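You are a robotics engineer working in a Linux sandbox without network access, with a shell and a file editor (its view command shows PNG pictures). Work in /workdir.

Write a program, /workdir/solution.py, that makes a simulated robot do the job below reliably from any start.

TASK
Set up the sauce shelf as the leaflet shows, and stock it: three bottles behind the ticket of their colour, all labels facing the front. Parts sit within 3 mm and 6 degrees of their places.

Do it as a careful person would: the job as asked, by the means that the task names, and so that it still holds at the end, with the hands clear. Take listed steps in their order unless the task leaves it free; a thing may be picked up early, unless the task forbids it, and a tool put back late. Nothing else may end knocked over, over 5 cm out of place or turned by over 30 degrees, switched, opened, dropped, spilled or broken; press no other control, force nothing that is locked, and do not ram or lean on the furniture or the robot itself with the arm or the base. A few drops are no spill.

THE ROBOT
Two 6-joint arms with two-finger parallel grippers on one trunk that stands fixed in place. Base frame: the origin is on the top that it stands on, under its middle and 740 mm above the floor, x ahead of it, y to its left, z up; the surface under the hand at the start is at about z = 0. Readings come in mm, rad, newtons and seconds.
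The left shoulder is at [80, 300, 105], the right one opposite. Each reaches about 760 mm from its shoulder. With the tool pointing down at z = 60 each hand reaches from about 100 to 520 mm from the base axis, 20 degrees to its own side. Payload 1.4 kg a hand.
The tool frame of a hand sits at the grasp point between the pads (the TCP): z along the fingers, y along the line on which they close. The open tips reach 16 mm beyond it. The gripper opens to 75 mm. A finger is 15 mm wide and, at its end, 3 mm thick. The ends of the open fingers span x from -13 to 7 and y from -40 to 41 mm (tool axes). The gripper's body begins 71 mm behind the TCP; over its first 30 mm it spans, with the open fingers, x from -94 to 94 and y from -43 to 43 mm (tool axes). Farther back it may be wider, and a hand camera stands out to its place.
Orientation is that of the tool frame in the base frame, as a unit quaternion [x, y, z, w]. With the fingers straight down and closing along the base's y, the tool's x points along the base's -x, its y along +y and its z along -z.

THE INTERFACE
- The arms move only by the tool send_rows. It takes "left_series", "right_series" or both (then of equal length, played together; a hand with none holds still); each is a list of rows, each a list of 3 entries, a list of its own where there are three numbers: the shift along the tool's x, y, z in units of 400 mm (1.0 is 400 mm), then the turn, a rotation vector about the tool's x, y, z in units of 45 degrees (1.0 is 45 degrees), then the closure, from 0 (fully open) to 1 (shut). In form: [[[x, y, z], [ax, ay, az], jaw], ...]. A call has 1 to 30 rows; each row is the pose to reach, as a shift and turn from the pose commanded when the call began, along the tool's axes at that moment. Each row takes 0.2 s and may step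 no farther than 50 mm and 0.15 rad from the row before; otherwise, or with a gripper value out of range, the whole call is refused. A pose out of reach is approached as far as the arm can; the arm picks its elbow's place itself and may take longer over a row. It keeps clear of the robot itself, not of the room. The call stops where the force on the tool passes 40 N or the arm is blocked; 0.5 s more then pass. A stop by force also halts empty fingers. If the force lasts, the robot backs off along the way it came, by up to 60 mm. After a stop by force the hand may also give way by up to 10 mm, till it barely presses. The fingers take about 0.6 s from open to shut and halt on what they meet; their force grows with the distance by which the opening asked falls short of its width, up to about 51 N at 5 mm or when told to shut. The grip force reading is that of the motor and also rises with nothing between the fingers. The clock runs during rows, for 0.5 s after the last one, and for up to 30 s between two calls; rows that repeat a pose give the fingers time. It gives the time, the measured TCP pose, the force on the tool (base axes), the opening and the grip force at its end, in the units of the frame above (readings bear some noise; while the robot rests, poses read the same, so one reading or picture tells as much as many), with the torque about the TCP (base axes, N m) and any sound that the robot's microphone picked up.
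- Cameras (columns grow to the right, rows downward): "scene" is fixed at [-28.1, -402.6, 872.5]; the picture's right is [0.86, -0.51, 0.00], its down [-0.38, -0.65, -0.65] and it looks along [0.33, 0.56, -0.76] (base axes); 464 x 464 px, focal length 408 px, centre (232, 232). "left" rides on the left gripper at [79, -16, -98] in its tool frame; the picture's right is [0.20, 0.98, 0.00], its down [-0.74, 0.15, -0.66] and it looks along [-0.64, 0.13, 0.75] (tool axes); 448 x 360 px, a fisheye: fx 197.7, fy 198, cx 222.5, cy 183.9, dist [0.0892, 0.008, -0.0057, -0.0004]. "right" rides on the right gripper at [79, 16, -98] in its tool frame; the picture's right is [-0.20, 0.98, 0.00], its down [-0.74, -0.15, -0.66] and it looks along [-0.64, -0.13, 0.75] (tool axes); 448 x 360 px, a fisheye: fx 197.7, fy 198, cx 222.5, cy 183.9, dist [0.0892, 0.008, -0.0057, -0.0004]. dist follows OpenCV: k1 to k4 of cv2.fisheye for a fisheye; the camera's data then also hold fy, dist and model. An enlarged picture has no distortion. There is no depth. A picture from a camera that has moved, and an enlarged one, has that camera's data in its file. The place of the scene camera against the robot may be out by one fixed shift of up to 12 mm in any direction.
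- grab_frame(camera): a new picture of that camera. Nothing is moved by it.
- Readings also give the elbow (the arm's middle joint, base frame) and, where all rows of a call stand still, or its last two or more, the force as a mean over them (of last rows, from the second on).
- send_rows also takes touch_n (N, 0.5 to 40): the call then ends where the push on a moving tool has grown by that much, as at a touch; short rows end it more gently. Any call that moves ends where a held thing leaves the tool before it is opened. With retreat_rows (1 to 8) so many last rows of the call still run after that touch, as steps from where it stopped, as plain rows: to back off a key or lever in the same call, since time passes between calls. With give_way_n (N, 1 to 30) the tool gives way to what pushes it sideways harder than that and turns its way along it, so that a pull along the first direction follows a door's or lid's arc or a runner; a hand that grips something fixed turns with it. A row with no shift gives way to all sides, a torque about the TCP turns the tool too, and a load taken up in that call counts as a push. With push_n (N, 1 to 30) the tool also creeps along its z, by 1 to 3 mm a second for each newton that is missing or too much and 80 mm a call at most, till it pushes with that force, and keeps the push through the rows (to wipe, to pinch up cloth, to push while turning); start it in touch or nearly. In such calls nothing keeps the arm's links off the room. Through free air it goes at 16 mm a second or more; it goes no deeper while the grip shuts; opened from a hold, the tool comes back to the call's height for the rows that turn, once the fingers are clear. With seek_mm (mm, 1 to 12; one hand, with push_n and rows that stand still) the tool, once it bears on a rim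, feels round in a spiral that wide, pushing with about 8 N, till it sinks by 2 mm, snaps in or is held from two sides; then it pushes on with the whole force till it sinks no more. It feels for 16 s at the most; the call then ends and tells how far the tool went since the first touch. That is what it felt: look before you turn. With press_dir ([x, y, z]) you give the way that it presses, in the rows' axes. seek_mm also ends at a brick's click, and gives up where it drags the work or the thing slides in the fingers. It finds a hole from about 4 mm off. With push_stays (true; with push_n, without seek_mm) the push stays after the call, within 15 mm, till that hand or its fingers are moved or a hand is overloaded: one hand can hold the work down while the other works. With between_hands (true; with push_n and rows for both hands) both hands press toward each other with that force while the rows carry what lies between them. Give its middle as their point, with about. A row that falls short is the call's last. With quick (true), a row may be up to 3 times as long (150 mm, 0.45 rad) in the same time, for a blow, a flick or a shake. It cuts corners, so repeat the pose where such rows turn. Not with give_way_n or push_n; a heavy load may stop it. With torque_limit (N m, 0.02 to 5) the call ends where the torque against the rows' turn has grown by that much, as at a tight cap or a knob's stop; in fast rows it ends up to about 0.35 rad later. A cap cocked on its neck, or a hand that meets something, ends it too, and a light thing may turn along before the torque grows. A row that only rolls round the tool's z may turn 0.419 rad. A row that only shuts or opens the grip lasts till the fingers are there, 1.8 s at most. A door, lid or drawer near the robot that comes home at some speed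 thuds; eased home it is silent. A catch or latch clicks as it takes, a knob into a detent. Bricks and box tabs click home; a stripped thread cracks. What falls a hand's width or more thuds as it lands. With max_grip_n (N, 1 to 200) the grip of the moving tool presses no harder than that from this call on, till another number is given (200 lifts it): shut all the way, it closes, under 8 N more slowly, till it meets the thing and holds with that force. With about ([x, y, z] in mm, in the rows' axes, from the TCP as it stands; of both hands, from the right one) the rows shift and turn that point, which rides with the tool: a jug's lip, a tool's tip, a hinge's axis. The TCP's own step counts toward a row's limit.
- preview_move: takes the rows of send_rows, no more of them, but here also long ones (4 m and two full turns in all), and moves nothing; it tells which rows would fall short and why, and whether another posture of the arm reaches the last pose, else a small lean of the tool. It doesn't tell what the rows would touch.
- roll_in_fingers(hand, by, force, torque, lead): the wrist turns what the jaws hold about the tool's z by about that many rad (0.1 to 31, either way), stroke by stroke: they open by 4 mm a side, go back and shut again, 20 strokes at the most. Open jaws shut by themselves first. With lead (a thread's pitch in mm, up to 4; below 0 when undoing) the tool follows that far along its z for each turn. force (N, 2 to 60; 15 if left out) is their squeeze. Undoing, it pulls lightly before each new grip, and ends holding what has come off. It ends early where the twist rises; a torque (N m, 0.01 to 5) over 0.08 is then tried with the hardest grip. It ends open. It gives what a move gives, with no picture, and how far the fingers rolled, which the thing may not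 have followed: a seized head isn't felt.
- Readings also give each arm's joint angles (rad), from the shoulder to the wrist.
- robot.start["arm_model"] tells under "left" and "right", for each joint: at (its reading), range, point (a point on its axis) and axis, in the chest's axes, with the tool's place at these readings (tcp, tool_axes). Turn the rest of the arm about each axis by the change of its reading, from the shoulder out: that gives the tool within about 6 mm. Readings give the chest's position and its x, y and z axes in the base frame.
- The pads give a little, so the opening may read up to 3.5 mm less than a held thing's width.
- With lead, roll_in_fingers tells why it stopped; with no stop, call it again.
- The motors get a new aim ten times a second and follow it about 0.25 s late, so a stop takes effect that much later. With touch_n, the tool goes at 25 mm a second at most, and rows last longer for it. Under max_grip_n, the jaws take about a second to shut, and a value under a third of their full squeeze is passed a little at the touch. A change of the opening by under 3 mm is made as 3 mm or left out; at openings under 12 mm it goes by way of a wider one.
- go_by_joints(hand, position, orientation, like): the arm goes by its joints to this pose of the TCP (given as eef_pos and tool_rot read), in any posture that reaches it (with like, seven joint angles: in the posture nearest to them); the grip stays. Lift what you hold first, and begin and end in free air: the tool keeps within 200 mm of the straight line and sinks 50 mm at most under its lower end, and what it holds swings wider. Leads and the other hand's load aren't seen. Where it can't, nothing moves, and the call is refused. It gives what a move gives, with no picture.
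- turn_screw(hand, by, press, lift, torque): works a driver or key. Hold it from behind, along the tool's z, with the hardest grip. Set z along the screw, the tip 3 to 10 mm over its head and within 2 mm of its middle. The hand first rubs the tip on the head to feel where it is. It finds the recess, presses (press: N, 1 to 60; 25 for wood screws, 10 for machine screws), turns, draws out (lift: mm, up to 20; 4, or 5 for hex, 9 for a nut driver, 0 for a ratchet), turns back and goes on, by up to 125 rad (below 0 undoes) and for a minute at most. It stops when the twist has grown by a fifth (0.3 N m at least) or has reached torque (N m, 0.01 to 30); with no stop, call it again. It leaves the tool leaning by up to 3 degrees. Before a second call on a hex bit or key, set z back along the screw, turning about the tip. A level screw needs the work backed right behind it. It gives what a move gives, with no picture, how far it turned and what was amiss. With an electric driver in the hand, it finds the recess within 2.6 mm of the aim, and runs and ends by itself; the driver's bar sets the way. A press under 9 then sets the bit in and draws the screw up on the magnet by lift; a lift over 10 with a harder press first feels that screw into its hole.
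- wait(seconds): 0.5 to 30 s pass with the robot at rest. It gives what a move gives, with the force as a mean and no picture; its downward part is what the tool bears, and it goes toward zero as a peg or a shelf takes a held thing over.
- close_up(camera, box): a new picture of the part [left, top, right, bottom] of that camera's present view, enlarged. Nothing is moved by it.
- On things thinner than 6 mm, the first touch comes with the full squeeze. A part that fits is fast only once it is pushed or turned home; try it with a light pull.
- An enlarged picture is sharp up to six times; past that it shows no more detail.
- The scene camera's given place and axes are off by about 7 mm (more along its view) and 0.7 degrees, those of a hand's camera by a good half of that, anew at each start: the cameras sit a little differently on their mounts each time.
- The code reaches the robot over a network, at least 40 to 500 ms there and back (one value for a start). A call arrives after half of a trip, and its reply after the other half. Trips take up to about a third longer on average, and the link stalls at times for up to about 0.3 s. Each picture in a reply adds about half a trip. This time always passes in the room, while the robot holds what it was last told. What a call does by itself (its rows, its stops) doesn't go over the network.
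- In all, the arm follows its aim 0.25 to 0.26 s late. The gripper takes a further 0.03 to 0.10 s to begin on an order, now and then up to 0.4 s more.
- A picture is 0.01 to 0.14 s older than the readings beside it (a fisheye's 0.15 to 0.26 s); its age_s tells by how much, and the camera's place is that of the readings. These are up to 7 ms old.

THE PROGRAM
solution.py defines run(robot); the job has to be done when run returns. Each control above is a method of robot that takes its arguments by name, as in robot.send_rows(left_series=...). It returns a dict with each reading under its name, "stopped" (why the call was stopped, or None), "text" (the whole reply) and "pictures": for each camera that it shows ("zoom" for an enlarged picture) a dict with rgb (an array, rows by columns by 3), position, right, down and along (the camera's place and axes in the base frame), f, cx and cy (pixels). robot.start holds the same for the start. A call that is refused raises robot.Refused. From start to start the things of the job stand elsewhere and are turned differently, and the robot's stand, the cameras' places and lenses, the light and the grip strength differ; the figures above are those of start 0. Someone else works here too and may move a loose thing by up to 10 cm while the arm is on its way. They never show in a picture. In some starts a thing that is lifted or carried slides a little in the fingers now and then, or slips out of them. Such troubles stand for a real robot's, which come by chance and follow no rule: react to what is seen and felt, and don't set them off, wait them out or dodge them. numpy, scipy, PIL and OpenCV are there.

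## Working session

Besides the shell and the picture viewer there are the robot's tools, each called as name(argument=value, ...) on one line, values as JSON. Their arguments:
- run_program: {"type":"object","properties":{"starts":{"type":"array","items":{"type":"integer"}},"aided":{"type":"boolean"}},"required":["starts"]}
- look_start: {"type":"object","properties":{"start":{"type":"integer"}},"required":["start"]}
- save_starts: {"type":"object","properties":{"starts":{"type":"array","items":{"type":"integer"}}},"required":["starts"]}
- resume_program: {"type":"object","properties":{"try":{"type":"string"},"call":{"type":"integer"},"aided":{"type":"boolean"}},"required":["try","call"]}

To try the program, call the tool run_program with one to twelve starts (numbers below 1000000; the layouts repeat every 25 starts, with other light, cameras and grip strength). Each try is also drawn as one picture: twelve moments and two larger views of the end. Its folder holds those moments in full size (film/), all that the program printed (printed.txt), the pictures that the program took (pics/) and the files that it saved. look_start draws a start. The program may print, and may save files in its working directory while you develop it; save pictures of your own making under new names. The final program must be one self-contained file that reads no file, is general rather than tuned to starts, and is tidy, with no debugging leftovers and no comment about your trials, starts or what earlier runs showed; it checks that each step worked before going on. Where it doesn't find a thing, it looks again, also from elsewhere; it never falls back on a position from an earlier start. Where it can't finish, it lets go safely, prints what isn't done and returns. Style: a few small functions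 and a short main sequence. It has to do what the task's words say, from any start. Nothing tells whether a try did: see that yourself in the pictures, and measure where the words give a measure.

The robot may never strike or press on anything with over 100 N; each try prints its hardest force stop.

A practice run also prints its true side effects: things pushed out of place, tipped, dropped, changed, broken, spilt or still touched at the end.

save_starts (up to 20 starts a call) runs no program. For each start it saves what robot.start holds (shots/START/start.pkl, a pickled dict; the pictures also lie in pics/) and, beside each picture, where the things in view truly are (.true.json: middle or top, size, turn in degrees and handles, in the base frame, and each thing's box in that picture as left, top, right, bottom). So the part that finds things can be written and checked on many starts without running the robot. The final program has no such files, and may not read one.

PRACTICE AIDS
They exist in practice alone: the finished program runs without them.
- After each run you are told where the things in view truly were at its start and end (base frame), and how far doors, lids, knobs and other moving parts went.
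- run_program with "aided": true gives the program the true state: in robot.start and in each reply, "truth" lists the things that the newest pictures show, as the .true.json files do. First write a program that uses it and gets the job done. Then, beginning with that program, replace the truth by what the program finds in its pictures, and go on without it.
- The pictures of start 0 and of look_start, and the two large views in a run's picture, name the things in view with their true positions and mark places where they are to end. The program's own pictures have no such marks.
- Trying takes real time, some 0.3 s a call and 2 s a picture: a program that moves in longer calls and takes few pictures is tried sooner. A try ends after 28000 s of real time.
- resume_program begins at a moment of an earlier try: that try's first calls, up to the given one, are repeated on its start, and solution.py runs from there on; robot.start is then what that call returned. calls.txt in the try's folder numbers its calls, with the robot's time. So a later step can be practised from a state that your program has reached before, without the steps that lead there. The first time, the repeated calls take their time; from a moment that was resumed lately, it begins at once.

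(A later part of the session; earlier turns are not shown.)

View /workdir/tmp/a.png

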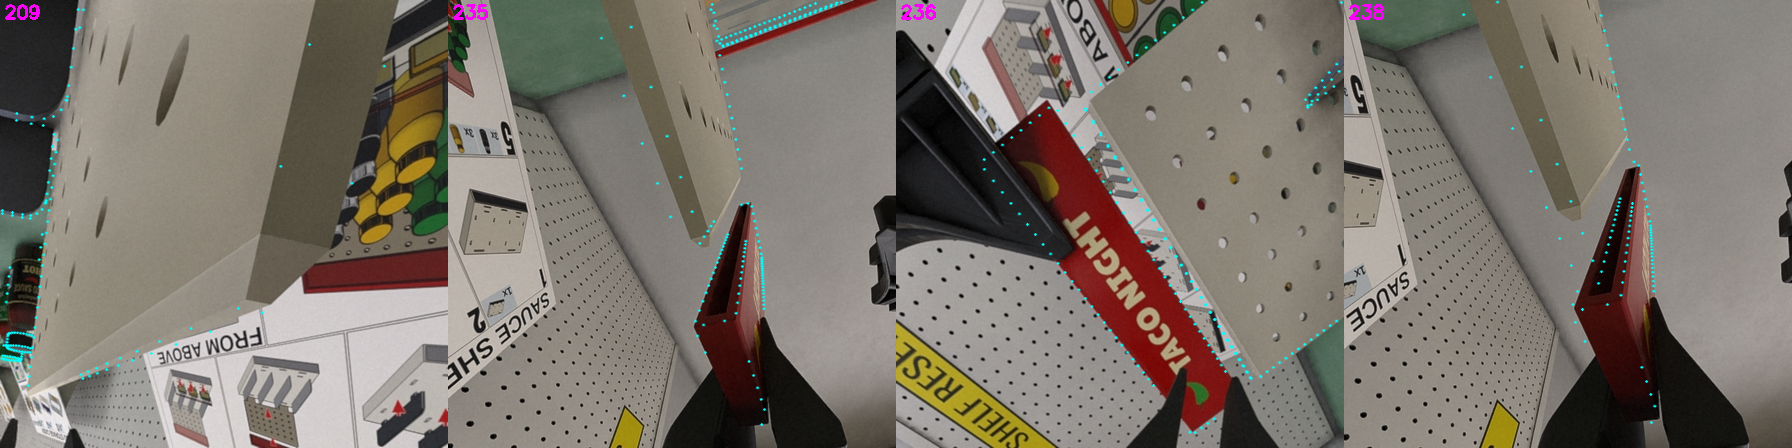

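```bash
cd /workdir && ls && wc -l src/*.py && cat build.py
```

```text
build.py
old
pics
runs
shots
solution.py
src
start0
tmp
    90 src/belief.py
   198 src/body.py
   158 src/geo.py
   304 src/handle.py
   251 src/job.py
    79 src/label.py
   171 src/motion.py
   256 src/plan.py
   142 src/room.py
   154 src/shapes.py
   264 src/sight.py
   277 src/survey.py
  2344 total
"""Concatenates src/*.py into solution.py.  python build.py [dev main_module]"""
import re, sys
ORDER = "geo shapes belief sight body label room motion survey plan handle job".split()
import os
def text(name):
    s = open(f"/workdir/src/{name}.py").read()
    return re.sub(r"^from (%s) import \*\n+" % "|".join(ORDER), "", s, flags=re.M).rstrip() + "\n"
parts = [text(n) for n in ORDER if os.path.exists(f"/workdir/src/{n}.py")]
head = open("/workdir/src/head.txt").read() if os.path.exists("/workdir/src/head.txt") else ""
out = head + "\n\n".join(parts)
if len(sys.argv) > 1:
    out += "\n\n" + open("/workdir/tmp/recorder.py").read()
    for extra in sys.argv[2:]:
        out += "\n\n" + open(extra).read()
open("/workdir/solution.py", "w").write(out)
print(len(out.splitlines()), "lines")
```

```bash
cd /workdir && cat src/handle.py
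```

```text
from plan import *

CLOSING = spread((0.5, 2.0, 0.5), (2.0, 0.5, 2.0))
SLIDE = spread((5.0, 0.2, 5.0), (0.3, 4.0, 0.3))
SHOVED = np.diag(spread((6, 6, 0), (0, 0, 2.5)))
UNSEATED = np.diag(spread((0.5, 0.5, 4.0), (2.0, 2.0, 0.2)))
LEANING = np.diag(spread(0, (2.0, 0, 0)))
RUBBING = [(9 * np.sin(a), 2.5 * np.sin(4 * a)) for a in np.linspace(0, 2 * np.pi, 23)]
BESIDE = sorted(itertools.product((0, 2.5, -2.5, 5, -5), (0, 0.8, -0.8, 1.6, -1.6)), key=lambda p: np.hypot(p[0], 3.3 * p[1]))


class Missing(Setback):
    """A thing, or the block that it sits on, is not seen where it was."""

    def __init__(self, thing):
        while isinstance(thing.parent, Frame):
            thing = thing.parent
        super().__init__(f"the {thing.shape.name} is not where it was")
        self.thing = thing


def in_tool_axes(thing, sigma):
    """A doubt about a held thing that is given in the axes of the tool."""
    return adjoint(inv(thing.on_parent)) * sigma


def slack_of(thing):
    """How a thing may have shifted unseen."""
    if isinstance(thing.parent, Arm):
        return in_tool_axes(thing, SLIDE)
    if is_round(thing.shape) or not thing.parent:
        return SHOVED
    return LEANING if thing.shape is BOARD and thing.done else UNSEATED


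def glance(cell, arm, thing, picture=None):
    """Locates a thing in an enlarged picture; tells whether it was found."""
    picture = picture or cell.zoom(arm.side, corners_of(thing))
    found = cell.locate(picture, thing, slack=slack_of(thing), count=14)
    if found and is_round(thing.shape):
        read_label(cell, picture, thing)
    return found


def view_block(cell, arm, block):
    """Locates a thing with all that sits on it in a whole picture."""
    return cell.locate(cell.snap(arm.side), block, whole=True, slack=slack_of(block))


def look_at(cell, arm, thing):
    """Looks at a thing aslant from above; tells whether it is there, or None if that can't be seen."""
    point, across = middle_of(thing), thing.T[:3, 1]

    def liking(Q, rays):
        return abs(rays @ across) - rays[:, 2] + in_sight(cell, point, point - 200 * rays, thing)

    if not look_from(cell, arm, point, 240, liking):
        return None
    if thing.parent:
        view_block(cell, arm, thing.parent.parent or thing.parent)
    return glance(cell, arm, thing)


def moved(before, now, mm, degrees):
    off = untwist(inv(before) @ now)
    return norm(off[:3]) > mm or norm(off[3:]) > rad(degrees)


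def holding(arm):
    """Whether the fingers stand as far apart as the grasp asks; on a cap they may rest on the shoulder at first."""
    width = arm.grasp.width
    return max(width - 4.5, 1.2) < arm.gap < width + (6.0 if width > 30 else 2.5)


def go_and_see(cell, thing, hold):
    """Takes the open hand to just outside a thing, and makes sure of where that is."""
    arm, planned = hold.arm, thing.T
    arm.opening = opening_for(thing, hold.grasp, False)
    travel(cell, arm, arm.ik(planned @ hold.outside)[0])
    sure = isinstance(thing.parent, Arm) or thing.parent and view_block(cell, arm, thing.parent)
    if not glance(cell, arm, thing) and not sure:
        if not look_at(cell, arm, thing):
            raise Missing(thing)
        travel(cell, arm, arm.ik(planned @ hold.outside)[0])
    if moved(planned, thing.T, 14, 12):
        raise Setback(f"the {thing.shape.name} has moved")


def close_on(cell, thing, hold):
    arm, tool = hold.arm, thing.T @ hold.grasp.tool
    glide(cell, arm, thing.T @ hold.outside, tool, mm=10.0)
    settle(cell, arm, tool, within=2.0, tries=2)
    arm.grasp = hold.grasp
    grip(cell, arm, 0)
    if not holding(arm):
        grip(cell, arm, opening_for(thing, hold.grasp, False))
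        glide(cell, arm, thing.T @ hold.outside)
        raise Setback(f"the fingers did not close well on the {thing.shape.name}")


def pick_up(cell, thing, hold):
    """Takes hold of a thing; returns where it was."""
    go_and_see(cell, thing, hold)
    close_on(cell, thing, hold)
    arm, start = hold.arm, thing.T
    if not isinstance(thing.parent, Arm):
        thing.home = place_of(thing)
    arm.held = thing
    thing.move_onto(arm)
    # The pads centre the thing between them and lay it flat.
    thing.doubt(in_tool_axes(thing, CLOSING))
    centred = twist(untwist(thing.local @ hold.grasp.tool) * [1, 0, 1, 0, 1, 0]) @ inv(hold.grasp.tool)
    cell.belief.pin(arm, thing, centred, (adjoint(centred) / spread(0.4, 0.5)[:, None])[1::2])
    return start


def lift_out(cell, arm, start, hold):
    """Draws the load out of its place; if it jams, it is set back."""
    thing = arm.held
    steps = start @ hold.way[::-1] @ inv(thing.on_parent)
    for T in steps[1:-1]:
        glide(cell, arm, T, mm=7.0)
        if T[2, 3] - arm.T[2, 3] > 5:
            nudge(cell, arm, T)
        if T[2, 3] - arm.T[2, 3] > 5:
            glide(cell, arm, steps[0], mm=7.0)
            let_go(cell, hold)
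            raise Setback(f"the {thing.shape.name} jams")
    glide(cell, arm, steps[-1])


def tool_for(arm, hold, height, beside=(0, 0)):
    """The tool's pose that has its load so high over its place, leaning as on its way."""
    foot = pose(feet_of(arm.held).mean(0))
    steps = inv(foot) @ hold.way[::-1] @ foot
    lean = np.interp(height, steps[:, 2, 3], np.arcsin(steps[:, 2, 1]))
    return pose_of(hold.place) @ foot @ pose((*beside, height), turn(0, lean)) @ inv(foot) @ inv(arm.held.on_parent)


def feet_off(thing, place):
    """How far the thing's feet are from where they belong, in the axes of the place."""
    return carry(inv(pose_of(place)) @ thing.T, feet_of(thing)) - feet_of(thing)


def look_at_feet(cell, hold, *eyes):
    """Locates the load and what it goes onto in one picture from each of these arms."""
    thing, parent, feet = hold.arm.held, hold.place.parent, feet_of(hold.arm.held)
    around = feet.mean(0) + [(x, y, z) for x in (-55, 55) for y in (-35, 35) for z in (0, -15)]
    points = np.vstack([feet, feet + (0, 0, 118 if is_round(thing.shape) else 45), around])
    for arm in eyes:
        picture = cell.zoom(arm.side, np.vstack([carry(T, points) for T in (thing.T, pose_of(hold.place))]))
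        cell.locate(picture, parent, whole=True, slack=slack_of(parent) if parent.parent else None, count=12)
        glance(cell, arm, thing, picture)


def watch(cell, arm, hold):
    """Takes the free arm to where its camera sees the face of the other's load; tells whether it got there."""
    thing, parent = hold.arm.held, hold.place.parent
    point, across = at(thing.T, 3 * UP), thing.T[:3, 1]

    def liking(Q, rays):
        return 3 * abs(rays @ across) + 2 * in_sight(cell, point, point - 200 * rays, thing)

    return look_from(cell, arm, point, 220, liking) and view_block(cell, arm, parent.parent or parent)


def urge(cell, arm, poses):
    """Shifts the command as these poses go; the soft joints turn what is left of it into a light push."""
    Q = arm.ik(np.array(poses))[0]
    play(cell, arm, arm.command + Q[1:] - Q[0])


def lower(cell, arm, hold, start, end):
    urge(cell, arm, [tool_for(arm, hold, height) for height in np.linspace(start, end, 3 + int(abs(start - end) / 3))])


def sinks_in(cell, arm, hold, depth):
    """Presses a load lightly on its place, and rubs it to and fro if it bears on the rim; tells whether it has entered."""
    lower(cell, arm, hold, feet_off(arm.held, hold.place)[:, 2].max(), depth - 9)
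    if feet_off(arm.held, hold.place)[:, 2].max() > depth - 4.5:
        urge(cell, arm, [tool_for(arm, hold, depth, beside) for beside in RUBBING])
    return feet_off(arm.held, hold.place)[:, 2].max() < depth - 4.5


def insert(cell, arm, hold):
    """Lowers a plate into its slots, or the header onto the board; if it bears on the rim, it is tried again."""
    thing, depth, trim, eyes = arm.held, depth_at(arm.held, hold.place), 0.0, [arm]
    hover, top = depth + 2.5, depth + min(14, hold.way[0, 2, 3] - depth + 2)
    clear = [step for step in hold.way if at(step, feet_of(thing).mean(0))[2] > feet_of(thing)[0, 2] + depth]
    glide(cell, arm, *pose_of(hold.place) @ np.array(clear) @ inv(thing.on_parent), mm=10.0)
    for attempt, beside in enumerate(BESIDE[:1] * 4 + BESIDE):
        if attempt == 2 * (thing.shape is not HEADER) and watch(cell, cell.other(arm), hold):
            eyes.append(cell.other(arm))
            look_at_feet(cell, hold, *eyes)
        for again in range(3):
            trim = swoop(cell, arm, tool_for(arm, hold, top, beside), tool_for(arm, hold, hover, beside), trim)
            if not again and (attempt < 5 or attempt % 4 == 0):
                look_at_feet(cell, hold, *eyes)
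            if (abs(feet_off(thing, hold.place) - (*beside, hover)) < (1.2, 0.6, 2.2)).all():
                break
        if sinks_in(cell, arm, hold, depth):
            lower(cell, arm, hold, depth - 9, -2.0)
            look_at_feet(cell, hold, *eyes)
            if (abs(feet_off(thing, hold.place)) < (4, 3, 0.45 * depth)).all():
                return park(cell, cell.other(arm))
            glide(cell, arm, *(tool_for(arm, hold, height) for height in (depth - 7, hover + 4)), mm=7.0)
    raise Setback(f"the {thing.shape.name} did not go in")


def enter_lane(cell, arm, hold):
    """Takes a bottle down past the rims of its lane; if it lands on one, it is raised and aimed farther back."""
    thing = arm.held
    for back in (0, 1.5, 3):
        over, low = pose_of(hold.place) @ pose((0, back, 0)) @ hold.way[1:3] @ inv(thing.on_parent)
        glide(cell, arm, over, mm=10.0)
        settle(cell, arm, over, carry(thing.on_parent, feet_of(thing)), within=1.5)
        glide(cell, arm, over @ twist(0.6 * untwist(inv(over) @ low)), mm=8.0)
        if feet_off(thing, hold.place)[:, 2].mean() < 35.5:
            return glide(cell, arm, *pose_of(hold.place) @ hold.way[2:-1] @ inv(thing.on_parent), mm=10.0)
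        look_at_feet(cell, hold, arm)
    raise Setback(f"the {thing.shape.name} did not get into its lane")


def aim(cell, arm, hold):
    """Brings a bottle in its lane to just over its place."""
    trim = 0.0
    for attempt in range(5):
        beside = (0, 0 if attempt else hold.way[-2, 1, 3])
        trim = swoop(cell, arm, tool_for(arm, hold, 9, beside), tool_for(arm, hold, 4, beside), trim)
        if attempt < 2:
            look_at_feet(cell, hold, arm)
        if (abs(feet_off(arm.held, hold.place).mean(0) - (0, 0, 4)) < (1.3, 1.0, 3)).all():
            return


def stand(cell, arm, hold):
    """Lowers a bottle until it stands."""
    thing = arm.held
    if hold.place.parent:
        enter_lane(cell, arm, hold)
        aim(cell, arm, hold)
    else:
        glide(cell, arm, tool_for(arm, hold, 14), mm=10.0)
    lower(cell, arm, hold, min(feet_off(thing, hold.place)[:, 2].mean(), 15), -4.0 if hold.place.parent else -7.0)
    if feet_off(thing, hold.place)[:, 2].mean() > 9:
        raise Setback(f"the {thing.shape.name} did not come down")


def bring_over(cell, hold):
    """Carries the load to where its way into a place starts, and looks at it there."""
    arm, thing, parent = hold.arm, hold.arm.held, hold.place.parent
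    planned, before = pose_of(hold.place), thing.on_parent
    travel(cell, arm, arm.ik(planned @ hold.way[0] @ inv(before))[0])
    if parent and not view_block(cell, arm, parent):
        if view_block(cell, arm, parent.parent or parent) is False and not thing.setbacks:
            raise Missing(parent)
    glance(cell, arm, thing)
    if not holding(arm) or moved(before, thing.on_parent, 14, 10) or moved(planned, pose_of(hold.place), 14, 6):
        raise Setback(f"the {thing.shape.name} or its place has shifted")


def open_and_leave(cell, thing, hold):
    arm = hold.arm
    outside = arm.T @ inv(hold.grasp.tool) @ hold.outside
    arm.held = None
    play(cell, arm, [arm.read])
    grip(cell, arm, opening_for(thing, hold.grasp, True))
    glide(cell, arm, outside, mm=10.0)


def let_go(cell, hold):
    """Leaves the load in its place and looks at how it sits."""
    arm, thing, place = hold.arm, hold.arm.held, hold.place
    if is_round(thing.shape):
        local = inv(place.parent.T) @ thing.T if place.parent else thing.T
        thing.put(place.parent, flat(*local[:2, 3], yaw_of(local), place.local[2, 3]), spread((1.5, 1.5, 0.5), (0.1, 0.1, 1.5)))
    else:
        thing.put(*place, spread((0.5, 0.5, 0.3), (2.0, 0.2, 0.3)))
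    open_and_leave(cell, thing, hold)
    if place.parent:
        cell.locate(cell.snap(arm.side), place.parent)
    thing.checked = glance(cell, arm, thing) and kind(thing) not in ("board", "header")


def put_down(cell, hold):
    """Sets the load in its place."""
    bring_over(cell, hold)
    (stand if is_round(hold.arm.held.shape) else insert)(cell, hold.arm, hold)
    let_go(cell, hold)


def move(cell, thing, legs):
    """Carries out the first of the legs; if it ends in the air, the other hand takes the thing over."""
    pick, put = legs[0]
    park(cell, cell.other(pick.arm))
    if not pick.arm.held:
        lift_out(cell, pick.arm, pick_up(cell, thing, pick), pick)
    if len(legs) > 1 and kind(thing) not in ("bottle", "ticket"):
        bring_over(cell, put)
        pick_up(cell, thing, legs[1].pick)
        open_and_leave(cell, thing, put)
        park(cell, put.arm)
    else:
        put_down(cell, put)
```

```bash
cd /workdir && cat src/job.py
```

```text
from handle import *

Goal = namedtuple("Goal", "name places")


def on_deck(cell, name, x, y, *yaws):
    return Goal(name, [Place(cell.deck, flat(x, y, rad(yaw), DECK_TOP)) for yaw in yaws])


def steps_of(cell):
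    """The leaflet's steps; the goals within a step may be reached in any order."""
    yield [on_deck(cell, "divider", x, DIVIDER_Y, -90, 90) for x in DIVIDER_X]
    yield [on_deck(cell, "board", 0, BOARD_Y, 0, 180)]
    yield [Goal("header", [Place(board, flat(0, 0, np.pi * (board.local[0, 0] < 0), BOARD_TOP - POCKET))
                           for board in cell.named("board")])]
    yield [on_deck(cell, "fence", 0, FENCE_Y, 0, 180)]
    yield [on_deck(cell, colour + " ticket", x, TICKET_Y, 0) for colour, x in LANES.items()]
    for y in ROWS_Y:
        yield [on_deck(cell, colour + " bottle", x, y, 0) for colour, x in LANES.items()]


def fills(thing, goal, mm=20.0, degrees=180.0):
    return thing.shape.name == goal.name and any(
        thing.parent is place.parent and not moved(place.local, thing.on_parent, mm, degrees) for place in goal.places)


def sits_well(thing, goal):
    """Whether a thing fills a goal; one that has been set there again and again may sit less exactly."""
    leeway = max(1, thing.placings, 2 * thing.done)
    return thing.checked and fills(thing, goal, leeway * (4.5 if is_round(thing.shape) else 2.8), leeway * 5.0)


def unfilled(cell, goals):
    return [goal for goal in goals if not any(sits_well(thing, goal) for thing in cell.things)]


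def loads_of(cell):
    return [arm.held for arm in cell.arms.values() if arm.held]


def candidates(cell, goal):
    """The things that could fill a goal: one in a hand, else one nearly there, else one that is on its way."""
    things = cell.named(goal.name)
    if loads_of(cell):
        return [t for t in things if t in loads_of(cell)]
    spare = [t for t in things if not t.done and (t.parent is not cell.deck or kind(t) != "divider")]
    return [t for t in things if fills(t, goal)] or [t for t in spare if t.relays or t.parent is cell.deck] or spare


def find_label(cell, bottle):
    """Looks at a bottle from one side after another until its label has been read."""
    point = middle_of(bottle)
    for angle in rad([0, 70, -70, 130, -130, 180]):
        arm, side = nearest_arm(cell, point - [0, 80, 0]), turn(2, angle)[:, 0]

        def liking(Q, rays):
            return rays @ side - 3 * abs(rays[:, 2] + 0.6) + 2 * in_sight(cell, point, point - 200 * rays, bottle)

        if not bottle.labelled and look_from(cell, arm, point, 200, liking):
            glance(cell, arm, bottle)


def choose(cell, goals, luck):
    """The thing to move next and its legs. A load that can't go on goes back."""
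    options = []
    if goals[0].name.endswith("bottle") and not loads_of(cell):
        search_bottles(cell, [])
    for goal in goals:
        for thing in candidates(cell, goal):
            if is_round(thing.shape) and not isinstance(thing.parent, Arm):
                find_label(cell, thing)
            options.append((thing, plan(cell, thing, goal.places, thing.relays < 3, luck)))
    if not any(legs for _, legs in options):
        options = [(thing, plan(cell, thing, [thing.home], False)) for thing in loads_of(cell)]
    options = [(thing, legs) for thing, legs in options if legs]
    if not options:
        raise Setback(f"no way was found to bring the {goals[0].name} to its place")
    return max(options, key=lambda option: worth(option[1]) + option[0].relays)


def find_dropped(cell, arm, thing):
    """Looks for a thing that has left the fingers or its place."""
    arm.held = None
    if is_round(thing.shape):
        x, y, _ = at(inv(cell.deck.T), thing.T[:3, 3])
        thing.put(cell.deck, flat(x, y, 0, DECK_TOP), spread((8, 12, 0.5), (0.1, 0.1, 1)))
        thing.labelled = False
        if max(abs(x), abs(y)) > 110 or not look_at(cell, arm, thing):
            thing.put(None, flat(*thing.T[:2, 3], 0), on_bench(20, 1))
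            find_again(cell, thing)
        return
    thing.put(*thing.home, SEATED)
    if not look_at(cell, arm, thing):
        cell.remove(thing)


def back_off(cell, arm):
    """Takes a hand up and out of whatever it has met."""
    if not arm.held:
        grip(cell, arm, np.clip(arm.gap + 12, arm.opening, 75))
    if room_of(cell, arm)(arm.q[None])[0] < 6:
        heights = [h for h in (45, 30, 15) if arm.ik(raised(arm.T, h))[1] > 0]
        glide(cell, arm, raised(arm.T, max(heights, default=5)), mm=8.0)


def recover(cell, trouble):
    """Gets the arms clear after a setback, and finds out where things are now."""
    print("Setback:", trouble)
    for arm in sorted(cell.arms.values(), key=lambda arm: arm.held is not None):
        with contextlib.suppress(Setback):
            back_off(cell, arm)
            if arm.held and not holding(arm):
                find_dropped(cell, arm, arm.held)
            if not arm.held or isinstance(trouble, Missing):
                park(cell, arm)
    if isinstance(trouble, Missing):
        with contextlib.suppress(Setback):
            find_again(cell, trouble.thing)


def persist(cell, action, tries):
    """Does something; after a setback it gets clear and tries again. The action is told how often it has failed."""
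    for setbacks in range(tries):
        try:
            return action(setbacks)
        except Setback as trouble:
            recover(cell, trouble)
            if setbacks == tries - 1:
                raise


def check(cell, thing):
    """Looks again at a thing that has been set down, but is not known to sit well."""
    arm, verdicts = nearest_arm(cell, middle_of(thing)), []
    while len(verdicts) < 3 and not any(verdicts):
        verdicts.append(look_at(cell, arm, thing))
    thing.checked = True
    if not any(verdicts) and verdicts.count(False) > 1:
        find_dropped(cell, arm, thing)


def advance(cell, goals, setbacks):
    """Moves one thing to its goal, or toward it."""
    for thing in [t for t in cell.things for goal in unfilled(cell, goals) if fills(t, goal) and not loads_of(cell)]:
        check(cell, thing)
    if unfilled(cell, goals):
        thing, legs = choose(cell, unfilled(cell, goals), min(0.2 * setbacks, 0.6))
        try:
            move(cell, thing, legs)
        except Setback:
            thing.setbacks += thing in loads_of(cell)
            raise
        thing.setbacks = 0
        thing.relays += len(legs) > 1 or legs[0].put.place is thing.home
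        thing.placings += any(fills(thing, goal) for goal in goals)


def set_up(cell):
    """Takes the leaflet's steps in their order, each until it is seen to be done."""
    for goals in steps_of(cell):
        for _ in range(10 * len(goals)):
            persist(cell, lambda setbacks: advance(cell, goals, setbacks), 7)
        if unfilled(cell, goals):
            raise Setback(f"the {unfilled(cell, goals)[0].name} does not stay in its place")
        for thing in [t for t in cell.things for goal in goals if fills(t, goal) and not t.done]:
            thing.done = True
            if not is_round(thing.shape):
                thing.put(thing.parent, thing.local, SEATED * (1, 1, 1, thing.shape is BOARD, 1, 1))


def leans(cell, board, header):
    """Looks at the board from the side; tells whether it leans in its slots."""
    point, side = at(cell.deck.T, (0, BOARD_Y, 120)), cell.deck.T[:3, 0]
    arm = nearest_arm(cell, point)
    if look_from(cell, arm, point, 300, lambda Q, rays: 2 * abs(rays @ side) - 3 * abs(rays @ cell.deck.T[:3, 1])):
        view_block(cell, arm, cell.deck)
        picture = cell.zoom(arm.side, np.vstack([corners_of(cell.deck), corners_of(header)]))
        if cell.locate(picture, cell.deck):
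            board.doubt(spread(0, (2, 0, 0)))
            cell.locate(picture, board, whole=True)
    return abs(at(inv(cell.deck.T), middle_of(header))[1] - BOARD_Y) > 1.8


def straighten(cell, setbacks):
    """Sets the board upright by its header, if it has come to lean."""
    (board,), (header,) = cell.named("board"), cell.named("header")
    for _ in range(3):
        if not leans(cell, board, header):
            return
        holds = [h for arm in cell.arms.values() for h in holds_at(cell, header, place_of(header), arm, GRASPS["header"], False)]
        hold = max(holds, key=lambda hold: hold.ease * cell.rng.uniform(0.6 ** setbacks, 1))
        if not hold.ease:
            raise Setback("the header is out of reach")
        park(cell, cell.other(hold.arm))
        go_and_see(cell, header, hold)
        close_on(cell, header, hold)
        lean = at(inv(cell.deck.T), hold.arm.T[:3, 3])[1] - BOARD_Y
        settle(cell, hold.arm, pose(-lean * cell.deck.T[:3, 1]) @ hold.arm.T, [(0, 0, 0)])
        board.put(cell.deck, board.local, SEATED)
        open_and_leave(cell, header, hold)


def review(cell):
    """Looks the shelf over from two sides."""
    point = at(cell.deck.T, (0, 0, 100))
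    for angle in (-0.6, 0.6):
        arm, ahead = nearest_arm(cell, point), cell.deck.T[:3, :3] @ turn(2, angle)[:, 1]
        if look_from(cell, arm, point, 280, lambda Q, rays: 2 * rays @ ahead - rays[:, 2]) and view_block(cell, arm, cell.deck):
            picture = cell.zoom(arm.side, np.vstack([corners_of(thing) for thing in cell.family(cell.deck)]))
            for thing in cell.family(cell.deck)[1:]:
                glance(cell, arm, thing, picture)


def lay_down(cell, arm):
    """Puts a load back; failing that, lowers it as far as there is room and lets go."""
    with contextlib.suppress(Setback):
        for leg in plan(cell, arm.held, [arm.held.home], False):
            put_down(cell, leg.put)
    if arm.held:
        Q, margin = arm.ik(np.array([raised(arm.T, height) for height in range(0, -300, -5)]))
        follow(cell, arm, Q[:max(1, np.argmin((margin > 0) & (room_of(cell, arm)(Q) > -3)))], 8.0)
        cell.remove(arm.held)
        arm.held = None
        grip(cell, arm, arm.gap + 12)
        back_off(cell, arm)


def stand_down(cell):
    """Ends with both hands empty and clear, and tells what is not done."""
    for arm in sorted(cell.arms.values(), key=lambda arm: arm.held is None):
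        with contextlib.suppress(Setback):
            if arm.held:
                lay_down(cell, arm)
            park(cell, arm)
    left = [goal.name for goals in steps_of(cell) for goal in unfilled(cell, goals)]
    print("Not in place: " + ", ".join(left) if left else "The shelf is set up and stocked.")


def run(robot):
    cell = Cell(robot)
    try:
        for arm in cell.arms.values():
            rise(cell, arm)
        persist(cell, lambda setbacks: survey(cell), 3)
        set_up(cell)
        persist(cell, lambda setbacks: straighten(cell, setbacks), 3)
        review(cell)
        set_up(cell)
    except Setback as trouble:
        print("Given up:", trouble)
    stand_down(cell)
```

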